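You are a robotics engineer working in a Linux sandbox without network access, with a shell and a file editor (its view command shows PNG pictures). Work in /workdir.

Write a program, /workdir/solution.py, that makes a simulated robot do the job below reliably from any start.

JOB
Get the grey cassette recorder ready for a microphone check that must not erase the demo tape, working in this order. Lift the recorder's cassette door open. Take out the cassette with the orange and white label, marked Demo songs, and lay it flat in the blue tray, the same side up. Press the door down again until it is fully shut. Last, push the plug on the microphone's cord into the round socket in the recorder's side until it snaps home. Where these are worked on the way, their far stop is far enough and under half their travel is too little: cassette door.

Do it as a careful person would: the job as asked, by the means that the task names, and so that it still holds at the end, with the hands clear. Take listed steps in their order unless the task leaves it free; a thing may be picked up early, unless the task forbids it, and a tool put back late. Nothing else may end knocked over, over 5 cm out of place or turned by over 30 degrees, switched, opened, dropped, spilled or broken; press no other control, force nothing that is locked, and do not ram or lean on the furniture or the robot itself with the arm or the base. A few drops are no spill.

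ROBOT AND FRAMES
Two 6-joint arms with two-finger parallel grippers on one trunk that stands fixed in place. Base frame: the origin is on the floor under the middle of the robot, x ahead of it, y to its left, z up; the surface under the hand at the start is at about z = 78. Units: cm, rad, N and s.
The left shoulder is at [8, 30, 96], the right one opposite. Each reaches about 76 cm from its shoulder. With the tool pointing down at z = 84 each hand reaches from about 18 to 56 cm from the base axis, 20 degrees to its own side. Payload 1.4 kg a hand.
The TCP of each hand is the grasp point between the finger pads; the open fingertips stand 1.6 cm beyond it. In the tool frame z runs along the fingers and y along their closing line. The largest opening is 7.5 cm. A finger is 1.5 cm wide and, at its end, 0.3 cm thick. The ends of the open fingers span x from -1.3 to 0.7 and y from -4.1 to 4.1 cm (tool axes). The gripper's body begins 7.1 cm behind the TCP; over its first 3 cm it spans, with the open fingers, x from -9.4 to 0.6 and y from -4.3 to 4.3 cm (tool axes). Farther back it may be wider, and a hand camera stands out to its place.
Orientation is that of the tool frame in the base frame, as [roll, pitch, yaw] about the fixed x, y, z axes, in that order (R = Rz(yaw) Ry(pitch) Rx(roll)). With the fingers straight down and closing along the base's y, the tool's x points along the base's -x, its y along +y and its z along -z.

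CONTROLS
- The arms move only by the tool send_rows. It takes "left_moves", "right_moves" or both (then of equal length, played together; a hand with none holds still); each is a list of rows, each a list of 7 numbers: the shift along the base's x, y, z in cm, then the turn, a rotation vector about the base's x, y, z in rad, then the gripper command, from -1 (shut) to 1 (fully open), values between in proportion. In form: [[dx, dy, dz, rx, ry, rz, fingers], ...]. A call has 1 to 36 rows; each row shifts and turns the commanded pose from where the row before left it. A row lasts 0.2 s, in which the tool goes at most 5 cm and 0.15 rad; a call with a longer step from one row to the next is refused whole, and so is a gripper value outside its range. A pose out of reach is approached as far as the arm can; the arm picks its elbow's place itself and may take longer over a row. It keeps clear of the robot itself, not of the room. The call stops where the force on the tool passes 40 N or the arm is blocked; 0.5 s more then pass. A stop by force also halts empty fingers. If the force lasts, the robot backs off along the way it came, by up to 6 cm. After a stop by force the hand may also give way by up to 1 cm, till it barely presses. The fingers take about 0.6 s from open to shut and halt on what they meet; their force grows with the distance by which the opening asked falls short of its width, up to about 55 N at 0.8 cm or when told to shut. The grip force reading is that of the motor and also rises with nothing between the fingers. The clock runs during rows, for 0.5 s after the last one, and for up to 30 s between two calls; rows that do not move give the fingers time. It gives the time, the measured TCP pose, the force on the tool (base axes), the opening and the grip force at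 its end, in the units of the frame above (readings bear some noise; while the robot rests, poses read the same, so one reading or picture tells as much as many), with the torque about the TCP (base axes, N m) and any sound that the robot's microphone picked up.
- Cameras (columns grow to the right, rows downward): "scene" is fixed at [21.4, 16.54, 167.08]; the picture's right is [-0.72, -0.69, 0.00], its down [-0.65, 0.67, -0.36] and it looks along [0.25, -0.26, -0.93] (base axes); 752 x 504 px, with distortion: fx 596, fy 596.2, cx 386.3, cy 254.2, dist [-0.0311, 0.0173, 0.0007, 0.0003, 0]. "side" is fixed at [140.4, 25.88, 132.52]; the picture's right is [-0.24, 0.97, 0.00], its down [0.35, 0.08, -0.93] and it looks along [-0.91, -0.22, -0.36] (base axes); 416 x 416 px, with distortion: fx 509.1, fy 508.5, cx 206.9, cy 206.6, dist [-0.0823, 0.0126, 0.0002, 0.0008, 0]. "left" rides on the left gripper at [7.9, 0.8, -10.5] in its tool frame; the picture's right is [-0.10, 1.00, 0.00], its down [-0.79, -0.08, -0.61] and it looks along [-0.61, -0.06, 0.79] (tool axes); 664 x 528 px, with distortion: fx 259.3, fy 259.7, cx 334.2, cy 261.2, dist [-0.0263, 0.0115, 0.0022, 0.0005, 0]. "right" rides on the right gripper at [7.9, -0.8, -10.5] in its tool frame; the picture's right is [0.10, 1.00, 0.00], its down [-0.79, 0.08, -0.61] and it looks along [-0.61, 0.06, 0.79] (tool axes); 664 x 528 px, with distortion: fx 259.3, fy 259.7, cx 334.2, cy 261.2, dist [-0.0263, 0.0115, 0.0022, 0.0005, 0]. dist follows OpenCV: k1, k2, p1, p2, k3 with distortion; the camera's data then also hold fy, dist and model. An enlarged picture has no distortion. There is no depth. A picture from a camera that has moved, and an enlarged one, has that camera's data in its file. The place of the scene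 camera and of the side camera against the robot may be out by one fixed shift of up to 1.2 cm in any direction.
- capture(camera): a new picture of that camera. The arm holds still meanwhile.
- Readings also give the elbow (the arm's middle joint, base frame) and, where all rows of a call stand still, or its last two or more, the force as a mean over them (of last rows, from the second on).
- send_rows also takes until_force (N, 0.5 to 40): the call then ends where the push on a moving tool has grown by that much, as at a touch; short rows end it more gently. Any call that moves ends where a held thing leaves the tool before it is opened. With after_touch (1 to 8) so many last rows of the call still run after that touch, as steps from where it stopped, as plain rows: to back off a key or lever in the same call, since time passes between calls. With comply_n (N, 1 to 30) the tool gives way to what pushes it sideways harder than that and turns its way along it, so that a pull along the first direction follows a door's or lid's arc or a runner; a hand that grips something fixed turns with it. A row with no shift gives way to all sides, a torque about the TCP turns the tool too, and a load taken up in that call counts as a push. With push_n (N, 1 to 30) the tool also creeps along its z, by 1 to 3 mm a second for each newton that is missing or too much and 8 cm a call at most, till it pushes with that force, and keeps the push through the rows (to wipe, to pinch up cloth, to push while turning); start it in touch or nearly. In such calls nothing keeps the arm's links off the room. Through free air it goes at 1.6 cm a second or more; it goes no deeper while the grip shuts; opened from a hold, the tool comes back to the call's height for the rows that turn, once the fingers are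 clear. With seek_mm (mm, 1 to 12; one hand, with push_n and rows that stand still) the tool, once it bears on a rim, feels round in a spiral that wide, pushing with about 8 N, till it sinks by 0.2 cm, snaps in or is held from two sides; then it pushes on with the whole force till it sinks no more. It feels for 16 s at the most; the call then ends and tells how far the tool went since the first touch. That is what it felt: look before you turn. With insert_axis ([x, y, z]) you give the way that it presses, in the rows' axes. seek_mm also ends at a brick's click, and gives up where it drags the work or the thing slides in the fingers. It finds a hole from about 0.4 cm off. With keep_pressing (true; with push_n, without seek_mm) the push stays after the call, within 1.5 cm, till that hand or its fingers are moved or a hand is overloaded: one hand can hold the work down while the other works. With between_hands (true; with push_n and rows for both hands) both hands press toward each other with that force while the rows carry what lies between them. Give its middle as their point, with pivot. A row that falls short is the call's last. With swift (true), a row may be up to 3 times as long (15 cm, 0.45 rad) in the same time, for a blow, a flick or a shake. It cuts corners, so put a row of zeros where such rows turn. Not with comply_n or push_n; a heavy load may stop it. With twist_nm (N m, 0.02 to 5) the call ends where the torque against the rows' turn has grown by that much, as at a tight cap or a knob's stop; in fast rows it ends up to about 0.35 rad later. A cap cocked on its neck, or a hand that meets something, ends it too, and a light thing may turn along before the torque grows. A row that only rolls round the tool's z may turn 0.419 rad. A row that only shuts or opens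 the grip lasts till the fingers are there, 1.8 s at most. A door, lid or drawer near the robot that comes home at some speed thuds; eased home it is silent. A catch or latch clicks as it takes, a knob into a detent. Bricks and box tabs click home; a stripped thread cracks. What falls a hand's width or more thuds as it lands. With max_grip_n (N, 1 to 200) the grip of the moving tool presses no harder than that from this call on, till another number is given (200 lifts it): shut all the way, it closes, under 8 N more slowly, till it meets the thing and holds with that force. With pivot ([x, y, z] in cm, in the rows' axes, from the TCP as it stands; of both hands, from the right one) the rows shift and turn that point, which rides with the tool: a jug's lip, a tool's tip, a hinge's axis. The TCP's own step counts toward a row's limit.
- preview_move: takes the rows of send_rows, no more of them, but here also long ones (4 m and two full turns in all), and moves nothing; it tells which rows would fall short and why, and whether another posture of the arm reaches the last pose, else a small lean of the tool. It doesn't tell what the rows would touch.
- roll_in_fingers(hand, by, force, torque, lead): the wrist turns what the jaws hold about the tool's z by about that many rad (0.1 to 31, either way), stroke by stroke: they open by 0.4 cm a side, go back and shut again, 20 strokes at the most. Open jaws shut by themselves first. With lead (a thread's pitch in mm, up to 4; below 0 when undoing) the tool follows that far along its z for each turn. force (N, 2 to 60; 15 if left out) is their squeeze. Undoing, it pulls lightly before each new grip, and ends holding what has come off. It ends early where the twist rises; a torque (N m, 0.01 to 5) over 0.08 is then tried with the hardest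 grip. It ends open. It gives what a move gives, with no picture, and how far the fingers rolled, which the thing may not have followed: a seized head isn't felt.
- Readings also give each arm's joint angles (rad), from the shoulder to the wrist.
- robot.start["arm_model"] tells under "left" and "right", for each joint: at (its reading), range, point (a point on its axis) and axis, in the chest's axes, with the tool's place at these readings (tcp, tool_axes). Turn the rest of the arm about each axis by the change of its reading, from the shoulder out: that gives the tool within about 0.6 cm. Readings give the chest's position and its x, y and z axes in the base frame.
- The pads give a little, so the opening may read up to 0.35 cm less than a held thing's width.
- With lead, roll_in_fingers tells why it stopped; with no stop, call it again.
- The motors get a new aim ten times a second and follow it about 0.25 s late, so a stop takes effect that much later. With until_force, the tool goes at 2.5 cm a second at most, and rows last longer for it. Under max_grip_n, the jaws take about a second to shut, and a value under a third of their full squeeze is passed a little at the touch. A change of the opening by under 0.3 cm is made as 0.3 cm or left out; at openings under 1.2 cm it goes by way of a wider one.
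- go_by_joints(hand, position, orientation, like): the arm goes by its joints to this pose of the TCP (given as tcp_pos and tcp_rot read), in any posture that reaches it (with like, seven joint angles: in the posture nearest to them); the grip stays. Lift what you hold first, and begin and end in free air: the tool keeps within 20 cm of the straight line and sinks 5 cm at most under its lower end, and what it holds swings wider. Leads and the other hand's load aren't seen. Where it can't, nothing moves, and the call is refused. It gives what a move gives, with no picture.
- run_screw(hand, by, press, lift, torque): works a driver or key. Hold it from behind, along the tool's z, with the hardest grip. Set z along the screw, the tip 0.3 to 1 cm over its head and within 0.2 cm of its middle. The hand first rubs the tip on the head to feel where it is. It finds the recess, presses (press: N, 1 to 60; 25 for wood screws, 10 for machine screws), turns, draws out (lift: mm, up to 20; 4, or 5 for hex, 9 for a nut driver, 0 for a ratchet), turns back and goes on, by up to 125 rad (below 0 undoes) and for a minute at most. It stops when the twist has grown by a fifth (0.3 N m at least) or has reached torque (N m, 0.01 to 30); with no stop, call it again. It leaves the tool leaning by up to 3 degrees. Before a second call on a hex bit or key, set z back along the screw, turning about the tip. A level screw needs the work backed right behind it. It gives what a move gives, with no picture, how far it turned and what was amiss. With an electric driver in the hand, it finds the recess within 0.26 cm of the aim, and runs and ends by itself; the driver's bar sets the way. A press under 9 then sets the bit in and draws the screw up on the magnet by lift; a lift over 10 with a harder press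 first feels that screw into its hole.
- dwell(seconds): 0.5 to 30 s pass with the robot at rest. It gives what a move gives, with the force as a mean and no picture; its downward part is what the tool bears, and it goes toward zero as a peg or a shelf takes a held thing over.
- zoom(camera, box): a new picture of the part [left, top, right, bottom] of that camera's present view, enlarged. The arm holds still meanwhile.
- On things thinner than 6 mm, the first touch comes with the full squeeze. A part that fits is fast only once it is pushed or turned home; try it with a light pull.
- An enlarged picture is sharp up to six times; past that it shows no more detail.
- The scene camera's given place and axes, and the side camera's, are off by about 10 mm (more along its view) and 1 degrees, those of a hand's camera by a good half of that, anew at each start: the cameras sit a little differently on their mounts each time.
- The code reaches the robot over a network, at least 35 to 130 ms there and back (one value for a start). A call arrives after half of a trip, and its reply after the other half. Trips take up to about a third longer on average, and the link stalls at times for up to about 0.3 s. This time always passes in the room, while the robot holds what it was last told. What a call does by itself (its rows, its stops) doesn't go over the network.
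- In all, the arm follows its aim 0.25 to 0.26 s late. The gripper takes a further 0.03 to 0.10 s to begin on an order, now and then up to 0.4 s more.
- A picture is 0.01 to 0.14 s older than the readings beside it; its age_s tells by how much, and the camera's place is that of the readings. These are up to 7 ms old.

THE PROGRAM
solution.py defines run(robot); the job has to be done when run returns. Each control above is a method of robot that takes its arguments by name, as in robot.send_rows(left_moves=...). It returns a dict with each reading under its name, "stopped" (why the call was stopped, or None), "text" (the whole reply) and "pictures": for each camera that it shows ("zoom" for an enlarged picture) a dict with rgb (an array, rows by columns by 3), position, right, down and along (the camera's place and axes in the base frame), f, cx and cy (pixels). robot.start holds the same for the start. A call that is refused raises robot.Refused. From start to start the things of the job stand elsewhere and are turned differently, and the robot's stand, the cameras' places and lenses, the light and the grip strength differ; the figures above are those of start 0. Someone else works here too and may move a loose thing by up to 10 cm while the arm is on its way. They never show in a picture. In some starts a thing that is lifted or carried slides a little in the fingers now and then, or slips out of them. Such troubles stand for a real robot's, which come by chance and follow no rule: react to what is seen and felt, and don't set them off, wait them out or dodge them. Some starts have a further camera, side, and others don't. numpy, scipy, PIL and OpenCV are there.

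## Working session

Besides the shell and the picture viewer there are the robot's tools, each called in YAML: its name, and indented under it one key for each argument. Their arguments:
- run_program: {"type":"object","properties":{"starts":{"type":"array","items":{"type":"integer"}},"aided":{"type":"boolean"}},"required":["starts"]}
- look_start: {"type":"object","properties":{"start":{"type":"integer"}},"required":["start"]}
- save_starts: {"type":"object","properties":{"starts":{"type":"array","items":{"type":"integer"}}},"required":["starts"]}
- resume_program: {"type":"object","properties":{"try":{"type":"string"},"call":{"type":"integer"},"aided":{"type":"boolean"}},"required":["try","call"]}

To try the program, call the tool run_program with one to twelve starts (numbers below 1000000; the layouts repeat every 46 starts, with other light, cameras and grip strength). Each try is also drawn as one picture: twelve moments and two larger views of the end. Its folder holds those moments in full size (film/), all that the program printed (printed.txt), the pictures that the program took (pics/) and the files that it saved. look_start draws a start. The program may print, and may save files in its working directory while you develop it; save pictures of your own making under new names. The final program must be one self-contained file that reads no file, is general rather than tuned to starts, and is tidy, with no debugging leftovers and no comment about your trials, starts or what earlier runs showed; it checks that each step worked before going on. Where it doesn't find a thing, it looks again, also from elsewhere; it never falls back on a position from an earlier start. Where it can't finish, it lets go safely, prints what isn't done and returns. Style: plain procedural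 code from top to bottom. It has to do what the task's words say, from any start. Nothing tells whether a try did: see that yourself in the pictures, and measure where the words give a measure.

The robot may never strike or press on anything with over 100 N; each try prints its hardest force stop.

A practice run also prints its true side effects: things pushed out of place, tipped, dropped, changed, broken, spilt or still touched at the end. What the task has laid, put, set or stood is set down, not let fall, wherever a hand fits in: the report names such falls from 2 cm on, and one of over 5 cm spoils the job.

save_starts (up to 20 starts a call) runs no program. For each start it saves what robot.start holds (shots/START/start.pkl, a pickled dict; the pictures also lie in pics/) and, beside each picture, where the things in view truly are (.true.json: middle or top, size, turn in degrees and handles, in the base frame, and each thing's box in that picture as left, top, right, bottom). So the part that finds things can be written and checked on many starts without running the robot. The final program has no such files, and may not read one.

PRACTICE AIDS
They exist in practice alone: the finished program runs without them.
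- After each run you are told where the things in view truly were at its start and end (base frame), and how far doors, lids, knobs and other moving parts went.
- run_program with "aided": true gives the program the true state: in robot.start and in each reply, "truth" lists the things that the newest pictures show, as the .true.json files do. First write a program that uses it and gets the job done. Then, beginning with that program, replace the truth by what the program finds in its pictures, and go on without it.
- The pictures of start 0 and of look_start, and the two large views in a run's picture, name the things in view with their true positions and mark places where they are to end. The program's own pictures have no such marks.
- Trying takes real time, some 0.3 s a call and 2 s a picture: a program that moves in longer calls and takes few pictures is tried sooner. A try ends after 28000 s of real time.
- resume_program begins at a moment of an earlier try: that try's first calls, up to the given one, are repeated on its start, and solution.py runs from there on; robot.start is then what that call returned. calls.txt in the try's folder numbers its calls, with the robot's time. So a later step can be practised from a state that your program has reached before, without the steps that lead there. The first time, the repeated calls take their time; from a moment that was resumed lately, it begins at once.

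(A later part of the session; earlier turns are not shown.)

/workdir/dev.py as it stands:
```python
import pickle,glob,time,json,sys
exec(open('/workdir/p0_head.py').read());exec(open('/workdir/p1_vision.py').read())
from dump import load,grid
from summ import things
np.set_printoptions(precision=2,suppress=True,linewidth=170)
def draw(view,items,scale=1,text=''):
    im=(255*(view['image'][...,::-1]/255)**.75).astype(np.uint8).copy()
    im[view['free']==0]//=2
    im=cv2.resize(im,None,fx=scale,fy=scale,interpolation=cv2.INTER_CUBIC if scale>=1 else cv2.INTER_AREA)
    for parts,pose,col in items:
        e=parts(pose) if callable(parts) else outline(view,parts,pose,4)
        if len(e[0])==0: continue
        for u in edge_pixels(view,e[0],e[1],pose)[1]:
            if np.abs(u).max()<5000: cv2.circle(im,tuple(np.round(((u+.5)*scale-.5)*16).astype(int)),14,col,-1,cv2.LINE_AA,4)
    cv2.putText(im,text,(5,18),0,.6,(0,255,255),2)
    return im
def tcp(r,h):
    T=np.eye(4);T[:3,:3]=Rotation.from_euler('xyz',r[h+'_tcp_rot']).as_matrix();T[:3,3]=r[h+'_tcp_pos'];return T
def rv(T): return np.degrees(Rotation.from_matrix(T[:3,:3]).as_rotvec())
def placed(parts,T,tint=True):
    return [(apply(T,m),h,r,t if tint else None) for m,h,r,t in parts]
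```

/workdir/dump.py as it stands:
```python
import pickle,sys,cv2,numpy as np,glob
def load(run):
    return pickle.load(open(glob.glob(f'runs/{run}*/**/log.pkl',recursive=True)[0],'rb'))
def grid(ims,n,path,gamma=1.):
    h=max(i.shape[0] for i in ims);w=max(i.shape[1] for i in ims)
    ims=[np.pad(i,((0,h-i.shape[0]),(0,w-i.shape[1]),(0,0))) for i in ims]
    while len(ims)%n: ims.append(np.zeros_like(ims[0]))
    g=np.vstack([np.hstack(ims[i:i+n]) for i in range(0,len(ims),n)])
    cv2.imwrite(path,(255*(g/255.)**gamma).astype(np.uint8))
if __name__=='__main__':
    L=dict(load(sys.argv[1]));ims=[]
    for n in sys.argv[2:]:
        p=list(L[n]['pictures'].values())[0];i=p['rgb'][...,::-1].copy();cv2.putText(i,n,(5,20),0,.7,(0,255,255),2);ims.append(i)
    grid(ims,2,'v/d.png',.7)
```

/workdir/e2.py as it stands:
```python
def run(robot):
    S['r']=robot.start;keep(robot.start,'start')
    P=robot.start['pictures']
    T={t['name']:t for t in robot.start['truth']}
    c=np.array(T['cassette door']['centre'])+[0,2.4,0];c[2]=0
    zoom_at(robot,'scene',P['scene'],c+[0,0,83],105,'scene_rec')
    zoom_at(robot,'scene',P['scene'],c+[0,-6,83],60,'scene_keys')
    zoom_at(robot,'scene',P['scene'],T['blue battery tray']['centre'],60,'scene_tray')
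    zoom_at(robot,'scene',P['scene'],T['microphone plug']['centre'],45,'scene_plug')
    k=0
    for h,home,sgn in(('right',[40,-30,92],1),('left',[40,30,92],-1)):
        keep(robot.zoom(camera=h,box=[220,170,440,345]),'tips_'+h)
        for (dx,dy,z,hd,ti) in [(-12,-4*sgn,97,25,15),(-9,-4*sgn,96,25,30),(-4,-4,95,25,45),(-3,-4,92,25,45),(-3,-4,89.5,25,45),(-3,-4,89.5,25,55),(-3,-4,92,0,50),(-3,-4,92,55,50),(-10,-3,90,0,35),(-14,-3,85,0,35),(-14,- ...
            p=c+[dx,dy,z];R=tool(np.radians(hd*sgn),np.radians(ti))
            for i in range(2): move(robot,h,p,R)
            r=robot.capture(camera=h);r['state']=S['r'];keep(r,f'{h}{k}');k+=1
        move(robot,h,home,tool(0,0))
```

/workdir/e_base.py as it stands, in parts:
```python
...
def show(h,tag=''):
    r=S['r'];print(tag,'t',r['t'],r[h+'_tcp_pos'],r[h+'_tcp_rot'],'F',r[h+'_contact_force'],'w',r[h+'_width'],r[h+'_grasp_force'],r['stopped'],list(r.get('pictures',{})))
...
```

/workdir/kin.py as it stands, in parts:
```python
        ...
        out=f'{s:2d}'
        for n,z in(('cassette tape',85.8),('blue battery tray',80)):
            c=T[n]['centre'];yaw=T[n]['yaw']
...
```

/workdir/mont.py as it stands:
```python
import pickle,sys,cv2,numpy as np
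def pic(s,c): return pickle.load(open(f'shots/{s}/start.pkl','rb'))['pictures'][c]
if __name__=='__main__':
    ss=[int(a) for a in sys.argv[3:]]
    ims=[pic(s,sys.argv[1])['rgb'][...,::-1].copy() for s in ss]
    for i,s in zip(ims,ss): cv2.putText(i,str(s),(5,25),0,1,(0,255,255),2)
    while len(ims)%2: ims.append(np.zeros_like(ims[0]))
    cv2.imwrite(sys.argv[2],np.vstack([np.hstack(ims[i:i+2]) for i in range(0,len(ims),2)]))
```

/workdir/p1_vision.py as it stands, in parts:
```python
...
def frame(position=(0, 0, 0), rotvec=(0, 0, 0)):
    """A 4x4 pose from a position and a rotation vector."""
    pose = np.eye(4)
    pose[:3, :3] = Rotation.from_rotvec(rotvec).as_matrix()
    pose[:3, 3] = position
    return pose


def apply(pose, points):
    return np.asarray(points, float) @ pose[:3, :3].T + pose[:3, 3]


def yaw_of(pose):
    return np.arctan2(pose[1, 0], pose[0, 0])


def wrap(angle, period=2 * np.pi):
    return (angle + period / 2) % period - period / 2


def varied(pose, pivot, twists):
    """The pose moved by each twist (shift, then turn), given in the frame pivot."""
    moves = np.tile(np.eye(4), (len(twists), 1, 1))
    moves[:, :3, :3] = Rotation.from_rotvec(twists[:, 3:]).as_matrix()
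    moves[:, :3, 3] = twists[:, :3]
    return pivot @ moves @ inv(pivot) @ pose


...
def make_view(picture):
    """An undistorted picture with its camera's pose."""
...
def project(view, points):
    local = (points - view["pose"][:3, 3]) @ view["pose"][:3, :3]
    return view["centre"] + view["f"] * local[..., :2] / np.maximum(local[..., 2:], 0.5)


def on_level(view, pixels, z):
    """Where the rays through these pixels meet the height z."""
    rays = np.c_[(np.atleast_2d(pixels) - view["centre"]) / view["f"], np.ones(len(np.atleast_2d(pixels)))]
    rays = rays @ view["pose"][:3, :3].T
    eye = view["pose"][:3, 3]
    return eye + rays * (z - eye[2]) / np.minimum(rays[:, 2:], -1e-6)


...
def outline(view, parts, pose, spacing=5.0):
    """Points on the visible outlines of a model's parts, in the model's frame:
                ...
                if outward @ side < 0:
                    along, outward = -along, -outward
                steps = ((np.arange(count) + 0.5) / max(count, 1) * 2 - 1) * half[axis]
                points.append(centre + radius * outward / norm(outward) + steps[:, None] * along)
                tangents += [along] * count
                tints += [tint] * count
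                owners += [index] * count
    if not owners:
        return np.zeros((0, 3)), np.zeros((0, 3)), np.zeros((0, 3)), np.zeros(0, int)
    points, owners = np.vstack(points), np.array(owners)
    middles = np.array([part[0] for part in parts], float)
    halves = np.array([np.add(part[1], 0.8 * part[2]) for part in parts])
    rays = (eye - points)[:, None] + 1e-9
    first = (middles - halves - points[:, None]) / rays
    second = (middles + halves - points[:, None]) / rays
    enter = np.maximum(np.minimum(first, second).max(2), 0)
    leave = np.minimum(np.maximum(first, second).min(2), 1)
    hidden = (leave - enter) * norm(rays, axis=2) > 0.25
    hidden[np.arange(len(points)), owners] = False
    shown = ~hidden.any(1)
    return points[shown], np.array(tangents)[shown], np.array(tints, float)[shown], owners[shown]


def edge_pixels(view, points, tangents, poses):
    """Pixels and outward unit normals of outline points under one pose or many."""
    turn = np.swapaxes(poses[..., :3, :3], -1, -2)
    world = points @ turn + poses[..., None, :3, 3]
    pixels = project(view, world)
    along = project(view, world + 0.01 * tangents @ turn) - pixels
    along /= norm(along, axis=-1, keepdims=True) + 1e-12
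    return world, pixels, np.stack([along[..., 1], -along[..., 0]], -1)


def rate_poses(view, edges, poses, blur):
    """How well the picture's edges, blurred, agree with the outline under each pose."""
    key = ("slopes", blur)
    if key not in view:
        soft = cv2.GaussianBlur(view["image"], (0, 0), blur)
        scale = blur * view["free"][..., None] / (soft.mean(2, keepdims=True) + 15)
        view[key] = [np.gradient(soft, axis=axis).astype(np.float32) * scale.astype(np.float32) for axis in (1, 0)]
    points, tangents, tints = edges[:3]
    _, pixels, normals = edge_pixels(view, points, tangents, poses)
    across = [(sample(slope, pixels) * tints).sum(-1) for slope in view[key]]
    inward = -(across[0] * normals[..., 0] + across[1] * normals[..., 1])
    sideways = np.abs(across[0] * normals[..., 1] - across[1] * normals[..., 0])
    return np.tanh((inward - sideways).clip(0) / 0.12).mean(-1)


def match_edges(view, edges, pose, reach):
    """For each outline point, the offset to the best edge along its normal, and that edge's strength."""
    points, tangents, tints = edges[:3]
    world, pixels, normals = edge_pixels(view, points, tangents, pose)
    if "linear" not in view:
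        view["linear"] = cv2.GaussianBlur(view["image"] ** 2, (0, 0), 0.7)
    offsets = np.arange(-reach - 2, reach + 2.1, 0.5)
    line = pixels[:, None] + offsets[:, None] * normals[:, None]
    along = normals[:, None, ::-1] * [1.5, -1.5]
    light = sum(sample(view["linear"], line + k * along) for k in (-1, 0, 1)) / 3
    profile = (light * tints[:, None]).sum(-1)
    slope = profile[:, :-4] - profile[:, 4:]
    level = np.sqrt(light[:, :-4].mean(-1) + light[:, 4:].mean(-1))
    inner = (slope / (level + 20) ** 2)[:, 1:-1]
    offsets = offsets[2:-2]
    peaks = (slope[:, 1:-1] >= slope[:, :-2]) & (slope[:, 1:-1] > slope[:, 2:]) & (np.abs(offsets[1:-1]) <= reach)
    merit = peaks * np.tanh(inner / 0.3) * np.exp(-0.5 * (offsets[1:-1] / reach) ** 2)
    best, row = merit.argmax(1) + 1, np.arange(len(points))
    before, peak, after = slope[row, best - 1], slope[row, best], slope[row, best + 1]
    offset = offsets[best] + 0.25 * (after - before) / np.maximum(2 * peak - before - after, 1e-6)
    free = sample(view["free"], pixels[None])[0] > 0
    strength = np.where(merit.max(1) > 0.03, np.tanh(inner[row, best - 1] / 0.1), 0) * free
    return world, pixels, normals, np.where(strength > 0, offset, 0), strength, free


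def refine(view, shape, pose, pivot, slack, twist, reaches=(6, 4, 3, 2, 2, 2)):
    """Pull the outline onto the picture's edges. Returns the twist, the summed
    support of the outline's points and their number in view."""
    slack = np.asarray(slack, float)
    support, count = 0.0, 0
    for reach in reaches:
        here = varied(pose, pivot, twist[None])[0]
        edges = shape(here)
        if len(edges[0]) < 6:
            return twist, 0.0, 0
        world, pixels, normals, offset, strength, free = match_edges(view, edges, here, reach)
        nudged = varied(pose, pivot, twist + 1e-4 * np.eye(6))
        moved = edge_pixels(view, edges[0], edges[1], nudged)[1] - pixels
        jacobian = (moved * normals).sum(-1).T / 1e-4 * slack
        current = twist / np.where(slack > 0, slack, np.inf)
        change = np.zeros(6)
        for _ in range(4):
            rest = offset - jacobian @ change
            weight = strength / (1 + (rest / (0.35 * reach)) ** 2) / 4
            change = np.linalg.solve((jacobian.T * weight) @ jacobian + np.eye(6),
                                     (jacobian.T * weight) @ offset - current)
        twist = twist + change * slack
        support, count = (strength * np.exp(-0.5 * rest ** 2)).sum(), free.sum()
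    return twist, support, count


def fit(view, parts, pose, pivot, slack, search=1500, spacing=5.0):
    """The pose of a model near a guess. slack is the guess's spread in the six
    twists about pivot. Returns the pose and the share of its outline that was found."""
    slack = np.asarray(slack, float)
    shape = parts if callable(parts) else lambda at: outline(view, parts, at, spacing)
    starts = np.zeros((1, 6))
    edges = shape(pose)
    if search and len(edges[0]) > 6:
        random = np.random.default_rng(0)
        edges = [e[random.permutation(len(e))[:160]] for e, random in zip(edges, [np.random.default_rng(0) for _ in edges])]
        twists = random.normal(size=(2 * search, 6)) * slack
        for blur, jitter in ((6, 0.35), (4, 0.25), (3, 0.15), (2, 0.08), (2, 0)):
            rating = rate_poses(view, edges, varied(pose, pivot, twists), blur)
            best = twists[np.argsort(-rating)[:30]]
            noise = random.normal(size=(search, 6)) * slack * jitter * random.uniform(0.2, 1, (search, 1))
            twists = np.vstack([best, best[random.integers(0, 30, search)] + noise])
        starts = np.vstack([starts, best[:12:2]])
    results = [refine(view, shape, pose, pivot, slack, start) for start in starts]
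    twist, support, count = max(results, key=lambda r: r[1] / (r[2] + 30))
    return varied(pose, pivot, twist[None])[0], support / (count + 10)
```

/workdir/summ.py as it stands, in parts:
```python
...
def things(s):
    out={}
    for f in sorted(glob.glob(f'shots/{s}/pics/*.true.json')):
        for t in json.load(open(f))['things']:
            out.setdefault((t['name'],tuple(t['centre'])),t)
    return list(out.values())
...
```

View /workdir/v/d.png

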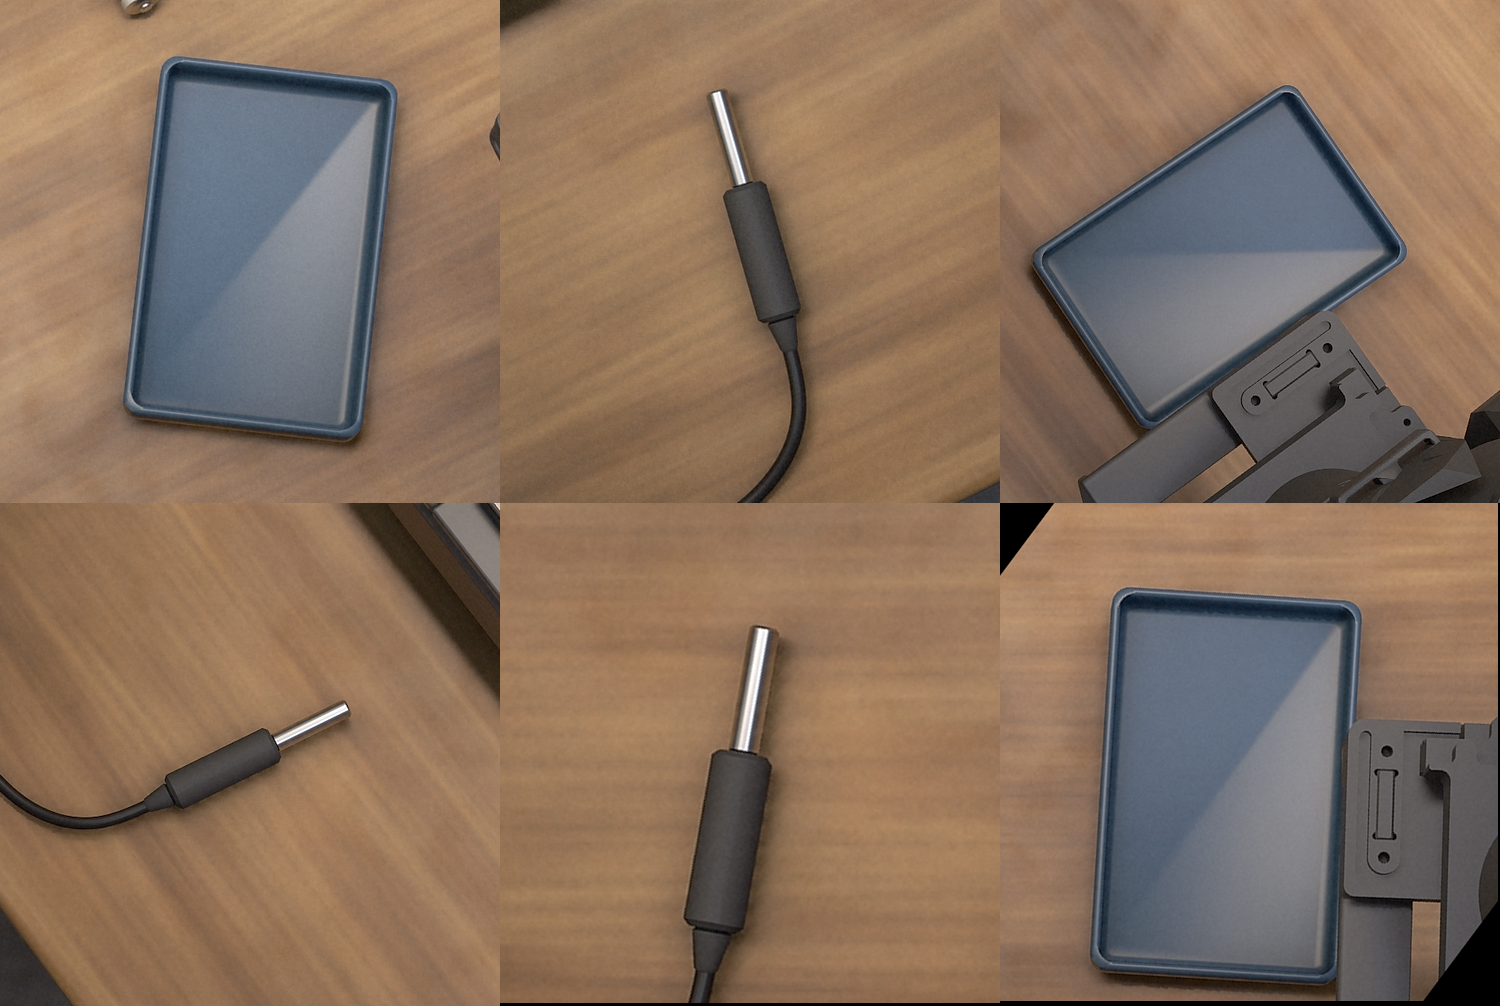

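```bash
cd /workdir; cat > p0_head.py <<'E'
"""Ready the cassette recorder for a microphone check: open its door, lay the demo
cassette in the blue tray, shut the door and plug the microphone in.

A cassette that lies on the shut door is first set aside on the desk, since it would
fall off as the door rises. Things are found by fitting outline models to the pictures,
and the same fits tell where each hand truly is. Lengths are in cm, angles in rad.
"""
import cv2
import numpy as np
from numpy import radians
from numpy.linalg import inv, norm
from scipy.spatial.transform import Rotation

DESK = 78.0

# Tints: how a part's colour differs from what surrounds it, as weights on red, green and blue.
LIGHT, DARK = (0.33, 0.33, 0.33), (-0.33, -0.33, -0.33)
RED, NOT_WOOD = (1.0, -1.0, 0.0), (-0.8, 0.0, 0.4)

# Models are lists of rounded boxes: middle, half size of the core, rounding radius, tint.
# The recorder's frame lies on the desk under its middle, with the socket towards -x.
RECORDER = [((0, 0, 2.2), (6.98, 11.9, 1.9), 0.5, NOT_WOOD),
            ((0, 0, 4.7), (7.14, 12.12, 0.2), 0.1, NOT_WOOD),
            ((-4.0, -8.25, 5.02), (2.5, 0.6, 0), 0, LIGHT),
            ((-5.1, -10.54, 5.28), (1.1, 0.92, 0.27), 0.12, RED)]
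RECORDER += [((x, -10.54, 5.28), (1.1, 0.92, 0.27), 0.12, LIGHT) for x in (-1.7, 1.7, 5.1)]
RECORDER += [((0, y, 5.0), (6.0, 0.14, 0), 0, DARK) for y in (5.1, 8.1, 11.1)]
DOOR = [((0, -1.75, 5.48), (5.87, 4.28, 0.34), 0.1, DARK),
        ((0, -6.64, 5.87), (1.98, 0.52, 0.13), 0, DARK)]
CASSETTE = [((0, 0, 0), (4.86, 3.06, 0.33), 0.12, DARK),
            ((0, 0.655, 0.46), (4.4, 2.065, 0), 0, LIGHT),
            ((0, 0.185, 0.46), (4.4, 1.095, 0), 0, RED)]
TRAY = [((0, 0, 0.7), (6.3, 4.05, 0.5), 0.2, NOT_WOOD)]

# The plug is a row of rods along x, pin ahead: from, to, radius, tint, ends that show.
PLUG = [(-1.8, 1.8, 0.6, DARK, (-1, 1)), (1.8, 4.3, 0.27, NOT_WOOD, (1,)), (-2.6, -1.8, 0.33, DARK, ())]

# One finger's outline as its camera sees it (tool frame, y from the pad), and points for each stretch.
FINGER = [(-3.15, 0.0, -2.02), (-1.65, -0.06, -0.09), (-0.41, -0.06, 1.31), (0.59, -0.04, 1.35),
          (0.72, 0.2, 1.25), (0.77, 0.65, -1.49), (0.85, 1.52, -3.81)]
FINGER_POINTS = (8, 8, 8, 4, 14, 10)

E
python3 - <<'E'
s=open('p1_vision.py').read()
i=s.index('def fit(view')
s=s[:i]+'''def fit(view, model, pose, pivot, slack, search=1500):
    """The pose of a model near a guess. slack is the guess's spread in the six twists
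    about pivot. Returns the pose and the share of its outline that was found."""
    slack = np.asarray(slack, float)
    shape = model if callable(model) else lambda view, at: outline(view, model, at)
    starts = [np.zeros(6)]
    edges = shape(view, pose)
    if search and len(edges[0]) > 6:
        random = np.random.default_rng(0)
        some = random.permutation(len(edges[0]))[:160]
        edges = [column[some] for column in edges]
        slopes = outline_slopes(view, edges, pose, pivot, np.zeros(6)) * slack
        stiffness = slopes.T @ slopes / len(slopes)
        twists = random.normal(size=(3 * search, 6))
        size = np.sqrt(np.trace(stiffness))
        for blur in [b for b in (8, 6, 4) if b < max(size / 4, 5)] + [3, 2, 1.5]:
            rating = rate_poses(view, edges, varied(pose, pivot, twists * slack), blur)
            rating -= 0.001 * (twists ** 2).sum(1)
            best = twists[np.argsort(-rating)[:40]]
            spread = inv(stiffness / (0.6 * blur) ** 2 + 4 * np.eye(6))
            noise = random.multivariate_normal(np.zeros(6), spread, search)
            twists = np.vstack([best, best[random.integers(0, len(best), search)] + noise])
        starts += list(best[:15:3] * slack)
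    results = [refine(view, shape, pose, pivot, slack, start) for start in starts]
    twist, support, count = max(results, key=lambda r: r[1] / (r[2] + 30))
    return varied(pose, pivot, twist[None])[0], support / (count + 10)

'''
s=s.replace('''def refine(view''','''def outline_slopes(view, edges, pose, pivot, twist):
    """How far each outline point moves across the outline per unit of each twist."""
    steps = np.vstack([np.zeros(6), 1e-4 * np.eye(6)])
    pixels, normals = edge_pixels(view, edges, varied(pose, pivot, twist + steps))
    return ((pixels[1:] - pixels[0]) * normals[0]).sum(-1).T / 1e-4


def refine(view''')
s=s.replace('edges = shape(here)','edges = shape(view, here)')
s=s.replace('''        world, pixels, normals, offset, strength, free = match_edges(view, edges, here, reach)
        nudged = varied(pose, pivot, twist + 1e-4 * np.eye(6))
        moved = edge_pixels(view, edges[0], edges[1], nudged)[1] - pixels
        jacobian = (moved * normals).sum(-1).T / 1e-4 * slack
''','''        offset, strength, free = match_edges(view, edges, here, reach)
        jacobian = outline_slopes(view, edges, pose, pivot, twist) * slack
''')
s=s.replace('def edge_pixels(view, points, tangents, poses):','def edge_pixels(view, edges, poses):').replace('''    turn = np.swapaxes''','''    points, tangents, _ = edges
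    turn = np.swapaxes''').replace('return world, pixels, np.stack','return pixels, np.stack')
s=s.replace('''    points, tangents, tints = edges[:3]
    _, pixels, normals = edge_pixels(view, points, tangents, poses)
''','''    tints = edges[2]
    pixels, normals = edge_pixels(view, edges, poses)
''').replace('''    points, tangents, tints = edges[:3]
    world, pixels, normals = edge_pixels(view, points, tangents, pose)
''','''    tints = edges[2]
    pixels, normals = edge_pixels(view, edges, pose)
''').replace('np.arange(len(points))\n    before','np.arange(len(pixels))\n    before').replace('return world, pixels, normals, np.where','return np.where')
s=s.replace(', np.zeros((0, 3)), np.zeros(0, int)',', np.zeros((0, 3))').replace(', owners[shown]','')
s=s.replace('''def edge_pixels(''','''def rod_outline(view, rods, pose):
    """The outline of rods that lie along the model's x axis, in the form that outline gives."""
    eye = apply(inv(pose), view["pose"][:3, 3])
    axis = np.array([1.0, 0, 0])
    toward = np.array([0, eye[1], eye[2]]) / norm(eye[1:])
    aside = np.cross(axis, toward)
    points, outwards, tangents, tints = [], [], [], []
    for start, end, radius, tint, ends in rods:
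        for side in (aside, -aside):
            for x in np.arange(start + 0.15, end - 0.1, 0.15):
                points.append(x * axis + radius * side)
                outwards.append(side)
                tangents.append(axis)
        for sign in ends:
            x = end if sign > 0 else start
            rim = -toward if sign * (eye[0] - x) > 0 else toward
            for angle in (-0.9, -0.7, 0.7, 0.9) if radius > 0.5 else (-0.6, -0.3, 0, 0.3, 0.6):
                points.append(x * axis + radius * (np.cos(angle) * rim + np.sin(angle) * aside))
                outwards.append(sign * axis)
                tangents.append(np.cos(angle) * aside - np.sin(angle) * rim)
        tints += [tint] * (len(points) - len(tints))
    points, tangents = np.array(points), np.array(tangents)
    flip = np.sign((np.cross(tangents, points - eye) * outwards).sum(1))
    return points, tangents * flip[:, None], np.array(tints)


def plug_outline(view, pose):
    return rod_outline(view, PLUG, pose)


def finger_outline(width):
    """The outline of both fingers at this opening, in the tool frame."""
    points, tangents = [], []
    for side in (1, -1):
        line = (np.array(FINGER) + [0, width / 2, 0]) * [1, side, 1]
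        for a, b, count in zip(line[:-1], line[1:], FINGER_POINTS):
            points += list(a + (b - a) * (np.arange(count)[:, None] + 0.5) / count)
            tangents += [side * (b - a) / norm(b - a)] * count
    return np.array(points), np.array(tangents), np.tile(DARK, (len(points), 1))


def edge_pixels(''')
s+='''
def blobs(view, mask, z, smallest, largest):
    """Middles, at height z, of the mask's patches whose area (cm2) is in range, largest first."""
    _, _, stats, middles = cv2.connectedComponentsWithStats(mask.astype(np.uint8))
    spots = on_level(view, middles[1:], z) if len(middles) > 1 else np.zeros((0, 3))
    areas = stats[1:, cv2.CC_STAT_AREA] * (norm(spots - view["pose"][:3, 3], axis=1) / view["f"]) ** 2
    return [spots[i] for i in np.argsort(-areas) if smallest < areas[i] < largest]


def best_fit(view, model, spots, anchor, spread):
    """The best level pose of a model, turned any way, whose anchor point lies near one of the spots."""
    best = None, 0.0
    for spot in spots:
        pose, _ = fit(view, model, frame(spot - anchor), frame(spot), (spread, spread, 0, 0, 0, 3.0))
        found = fit(view, model, pose, pose, (0.5, 0.5, 0.5, 0.01, 0.01, 0.05), search=200)
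        best = max(best, found, key=lambda result: result[1])
    return best


def colours(view):
    """Red, green and blue, each relative to the picture's brightness around it."""
    soft = cv2.GaussianBlur(view["image"], (0, 0), 1.0) + 8
    return np.moveaxis(soft / soft.mean(2, keepdims=True), 2, 0)


def find_recorder(view):
    red, green, blue = colours(view)
    keys = blobs(view, (red - green > 0.4) & (green - blue < 0.35 * (red - green)), DESK + 5.6, 0.8, 12)
    return best_fit(view, RECORDER + DOOR, keys[:8], np.array([-5.1, -10.54, 5.6]), 0.4)


def find_tray(view):
    red, _, blue = colours(view)
    size = max(3, int(view["f"] / 60) | 1)
    mask = cv2.morphologyEx((blue - red > 0.1).astype(np.uint8), cv2.MORPH_OPEN, np.ones((size, size)))
    return best_fit(view, TRAY, blobs(view, mask, DESK + 1, 20, 160)[:6], np.array([0, 0, 1.0]), 1.5)


def find_plug(view, near, reach):
    grey = view["image"].mean(2)
    scale = view["f"] / norm(view["pose"][:3, 3] - near)
    disc = lambda size: cv2.getStructuringElement(cv2.MORPH_ELLIPSE, (int(size * scale) | 1,) * 2)
    dark = grey < 0.75 * cv2.morphologyEx(grey, cv2.MORPH_CLOSE, disc(2.5))
    barrels = blobs(view, cv2.morphologyEx(dark.astype(np.uint8), cv2.MORPH_OPEN, disc(0.7)), DESK + 0.6, 1.5, 10)
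    barrels = sorted((b for b in barrels if norm(b - near) < reach), key=lambda b: norm(b - near))
    return best_fit(view, plug_outline, barrels[:6], np.zeros(3), 0.4)

'''
open('p1_vision.py','w').write(s)
s=open('dev.py').read()
s=s.replace("e=parts(pose) if","e=parts(view,pose) if").replace("edge_pixels(view,e[0],e[1],pose)[1]","edge_pixels(view,e,pose)[0]")
open('dev.py','w').write(s)
E
cat > t3.py <<'E'
from dev import *
from mont import pic
from multiprocessing import Pool
cv2.setNumThreads(1)
def one(s):
    T={t['name']:t for t in things(s)};v=make_view(pic(s,'scene'));t0=time.time()
    c=np.array(T['cassette door']['centre'])+[0,2.4,0];c[2]=78
    R,q=find_recorder(v)
    if R is None: return f'{s} no recorder'
    o=f'{s:2d} rec {q:.2f} {R[:3,3]-c} {rv(R)}'
    v['pose']=frame(c)@inv(R)@v['pose']
    def rep(n,res,per,off=0):
        P,q=res
        if P is None: return f' |{n[-4:]} NONE'
        return f' |{n[-4:]} {q:.2f} {(P[:2,3]-T[n]["centre"][:2])} {np.degrees(wrap(yaw_of(P)-radians(T[n]["yaw"]+off),per)):.0f}'
    o+=rep('cassette tape',best_fit(v,CASSETTE,[c+[0,-2,6.45]],np.zeros(3),1.8),2*np.pi)
    o+=rep('blue battery tray',find_tray(v),np.pi)
    o+=rep('microphone plug',find_plug(v,c+[-14,0,.6],25),2*np.pi,90)
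    return o+f' {time.time()-t0:.0f}s'
np.set_printoptions(precision=1,suppress=True,sign='+',floatmode='fixed')
with Pool(2) as p:
    for o in p.map(one,[int(a) for a in sys.argv[1:]] or range(36)): print(o)
E
OMP_NUM_THREADS=1 python3 t3.py
```

```text
 0 rec 0.64 [+2.1 +0.1 +1.5] [-0.3 -0.3 +1.0] |tape 0.63 [-0.1 +0.0] -0 |tray 0.60 [+0.0 +0.1] 0 |plug 0.69 [+0.1 +0.1] 3 5s
 1 rec 0.62 [+0.4 +0.3 +0.8] [+0.0 -0.1 +0.3] |tape 0.43 [-0.1 +0.1] -0 |tray 0.66 [+0.1 +0.2] -0 |plug 0.48 [+18.3 -12.6] -168 5s
 2 rec 0.50 [-0.2 +1.6 +0.4] [-0.0 -0.3 -0.7] |tape 0.38 [-0.5 +0.3] 0 |tray 0.57 [-0.2 -0.2] -0 |plug 0.62 [-0.8 +0.2] -1 4s
 3 rec 0.55 [+0.9 -0.3 +1.7] [-0.2 -0.2 +0.5] |tape 0.62 [-0.1 -0.0] -0 |tray 0.61 [-0.2 -0.1] 0 |plug 0.77 [-0.1 +0.0] 179 6s
 4 rec 0.62 [+1.6 +1.0 +0.2] [+0.1 -0.2 +0.2] |tape 0.62 [-0.1 +0.0] -0 |tray 0.80 [-0.1 +0.1] 0 |plug 0.73 [-0.1 -0.1] -5 4s
 5 rec 0.54 [+0.6 -0.2 +1.4] [-0.4 -0.1 +0.5] |tape 0.29 [-0.8 +0.3] 2 |tray 0.48 [-0.4 -0.2] -0 |plug 0.68 [-0.7 +0.4] -0 4s
 6 rec 0.53 [-0.6 +0.0 +0.8] [+0.2 -0.1 +1.0] |tape 0.70 [-0.0 -0.1] -0 |tray 0.75 [-0.3 -0.3] -0 |plug 0.57 [+15.6 -12.1] 3 8s
 7 rec 0.71 [+1.0 +1.7 +0.7] [+0.1 -0.4 +0.6] |tape 0.36 [-7.7 +0.1] -97 |tray 0.57 [+0.1 +0.3] -0 |plug 0.70 [+0.2 +0.0] -0 4s
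 8 rec 0.56 [+2.8 +1.4 +1.6] [+1.0 -0.3 +0.6] |tape 0.47 [-0.2 -0.1] -0 |tray 0.76 [-0.2 -0.3] -0 |plug 0.70 [-0.3 -0.2] -4 4s
 9 rec 0.65 [-0.0 -1.0 +1.7] [+0.2 -0.0 +0.0] |tape 0.74 [+0.0 +0.0] -0 |tray 0.82 [-0.1 -0.1] 0 |plug 0.71 [-0.1 -0.0] 0 5s
10 rec 0.65 [+0.7 +0.4 +1.0] [+0.0 -0.2 +0.8] |tape 0.68 [-0.0 +0.0] -0 |tray 0.68 [-0.0 +0.3] 0 |plug 0.76 [-0.0 +0.1] 179 6s
11 rec 0.66 [-1.0 -0.1 +0.1] [-0.1 -0.1 -0.6] |tape 0.41 [-0.3 -1.3] -179 |tray 0.61 [-0.1 +0.1] 0 |plug 0.76 [-0.0 -0.0] -3 4s
12 rec 0.66 [+1.4 +1.0 -0.2] [+0.1 -0.3 -0.4] |tape 0.47 [-0.0 +0.0] 0 |tray 0.67 [-0.1 +0.3] 0 |plug 0.66 [+0.2 +0.1] -1 4s
13 rec 0.69 [-0.2 -0.3 +1.2] [+0.2 -0.2 +0.2] |tape 0.38 [-0.1 +0.0] -0 |tray 0.82 [-0.0 +0.2] 0 |plug 0.67 [+0.1 -0.0] -2 4s
14 rec 0.66 [+0.8 -1.7 +0.7] [-0.4 -0.3 -0.5] |tape 0.38 [-0.0 +0.1] -0 |tray 0.80 [+0.0 +0.1] -0 |plug 0.68 [+0.2 +0.1] 2 4s
15 rec 0.66 [-1.7 +0.5 +0.3] [+0.2 -0.1 +0.5] |tape 0.71 [-0.0 -0.0] -0 |tray 0.83 [-0.0 +0.1] 0 |plug 0.66 [-0.0 +0.0] -1 7s
16 rec 0.66 [+0.5 +0.8 +0.2] [-0.1 -0.3 -0.7] |tape 0.35 [-0.0 +0.2] 1 |tray 0.77 [-0.0 +0.3] -0 |plug 0.66 [+0.2 +0.1] 3 5s
17 rec 0.67 [-1.3 +1.2 -0.2] [-0.0 +0.3 -0.3] |tape 0.74 [+0.0 -0.0] 0 |tray 0.74 [+0.1 +0.3] 0 |plug 0.67 [+0.1 +0.1] -2 7s
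18 rec 0.64 [+0.3 +2.1 +1.0] [+0.7 -0.3 -0.3] |tape 0.40 [-6.2 +0.2] 179 |tray 0.67 [-0.1 +0.0] -0 |plug 0.67 [-0.1 -0.0] -2 4s
19 rec 0.63 [+0.5 -0.1 +0.9] [+0.5 -0.3 +0.2] |tape 0.45 [-0.1 -0.0] 0 |tray 0.81 [-0.2 +0.0] -0 |plug 0.59 [+15.1  +4.7] 15 3s
20 rec 0.71 [-1.3 +2.0 +1.7] [+0.3 +0.1 -0.5] |tape 0.37 [+0.0 +0.0] 1 |tray 0.78 [+0.0 +0.2] -0 |plug 0.71 [+0.1 +0.0] -3 4s
21 rec 0.62 [+0.5 -0.7 +2.0] [+0.5 -0.2 -1.1] |tape 0.40 [-0.1 -0.0] 0 |tray 0.77 [-0.2 -0.1] 0 |plug 0.71 [-0.2 -0.0] -3 6s
22 rec 0.69 [-1.2 +0.4 -0.2] [+0.0 -0.2 -0.0] |tape 0.48 [-0.1 -0.1] 0 |tray 0.71 [+0.1 +0.4] 1 |plug 0.54 [+18.1 -12.0] 11 4s
23 rec 0.59 [-0.4 -3.6 +1.5] [-0.1 -0.1 +0.4] |tape 0.70 [-0.1 +0.0] -0 |tray 0.64 [-0.2 -0.2] 0 |plug 0.69 [-0.2 +0.0] -3 8s
24 rec 0.61 [+2.5 -0.0 +0.8] [+0.3 -0.2 +0.2] |tape 0.77 [-0.1 -0.0] 0 |tray 0.64 [-0.1 +0.0] -1 |plug 0.75 [-0.1 -0.1] -3 6s
25 rec 0.62 [+0.3 +0.4 +0.2] [-0.1 -0.2 +0.3] |tape 0.51 [-0.2 +0.1] 0 |tray 0.71 [-0.1 +0.2] -0 |plug 0.66 [+0.1 +0.1] -0 6s
26 rec 0.68 [-0.4 +1.4 +0.7] [+0.5 -0.0 -0.2] |tape 0.67 [-0.1 -0.0] -0 |tray 0.73 [-0.1 +0.0] -0 |plug 0.61 [+14.0  +1.0] -85 4s
27 rec 0.64 [+0.6 -0.2 +2.4] [+0.0 -0.2 -0.5] |tape 0.69 [-0.0 +0.0] -0 |tray 0.08 [-34.7 +10.6] 67 |plug 0.76 [-0.0 +0.0] 179 4s
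28 rec 0.61 [+1.5 +0.0 +1.5] [+0.5 -0.3 +1.8] |tape 0.44 [-1.4 -0.6] 180 |tray 0.69 [-0.0 -0.2] -0 |plug 0.62 [-1.1 +0.1] -5 7s
29 rec 0.64 [+0.9 +0.3 -0.3] [+0.0 -0.3 +0.2] |tape 0.33 [-4.5 +3.5] 14 |tray 0.82 [-0.0 +0.2] 0 |plug 0.71 [+0.0 -0.0] -2 4s
30 rec 0.68 [-0.6 -1.0 +0.7] [-0.0 +0.0 -0.9] |tape 0.65 [-0.1 -0.0] 0 |tray 0.83 [-0.1 -0.1] -1 |plug 0.72 [-0.1 +0.0] -4 6s
31 rec 0.39 [+0.1 +0.5 +0.8] [-0.3 -0.1 +0.1] |tape 0.45 [+0.2 +0.3] -0 |tray 0.64 [+0.1 -0.3] -1 |plug 0.53 [-1.4 +0.7] 7 8s
32 rec 0.61 [+1.2 -0.1 +1.1] [+0.3 -0.2 -0.2] |tape 0.60 [-0.2 +0.0] 0 |tray 0.61 [-0.2 -0.1] 0 |plug 0.53 [+18.2 -12.0] 4 3s
33 rec 0.69 [-1.4 -0.4 +0.1] [-0.2 +0.3 -0.9] |tape 0.69 [+0.1 +0.0] 0 |tray 0.75 [+0.1 +0.1] -0 |plug 0.75 [+0.2 +0.1] 179 7s
34 rec 0.67 [+1.6 +0.4 +1.2] [+0.2 -0.3 -0.3] |tape 0.41 [-0.1 -0.0] 0 |tray 0.82 [+0.1 +0.2] 0 |plug 0.76 [+0.1 +0.0] 179 4s
35 rec 0.48 [+2.4 +0.8 +0.1] [-0.2 -0.2 -0.8] |tape 0.35 [-0.3 -0.3] 1 |tray 0.53 [-0.4 -0.2] 0 |plug 0.63 [-0.8 +0.2] 0 5s
```

```bash
cd /workdir; cat > t4.py <<'E'
from dev import *
from mont import pic
ims=[]
for s in(2,31,28,35,27,7):
    T={t['name']:t for t in things(s)};v=make_view(pic(s,'scene'))
    R,q=find_recorder(v);c=R[:3,3]
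    C,q2=best_fit(v,CASSETTE,[c+[0,-2,6.45]],np.zeros(3),1.8)
    im=draw(v,[(RECORDER+DOOR,R,(0,255,0)),(CASSETTE,C,(255,0,255))],2)
    u=project(v,c+[0,-4 if s!=27 else -18,4])*2;im=cv2.getRectSubPix(im,(480,480),tuple(u));cv2.putText(im,str(s),(5,20),0,.7,(0,255,255),2);ims.append(im)
grid(ims,3,'v/d.png')
E
python3 t4.py
```

```text
(no output)
```

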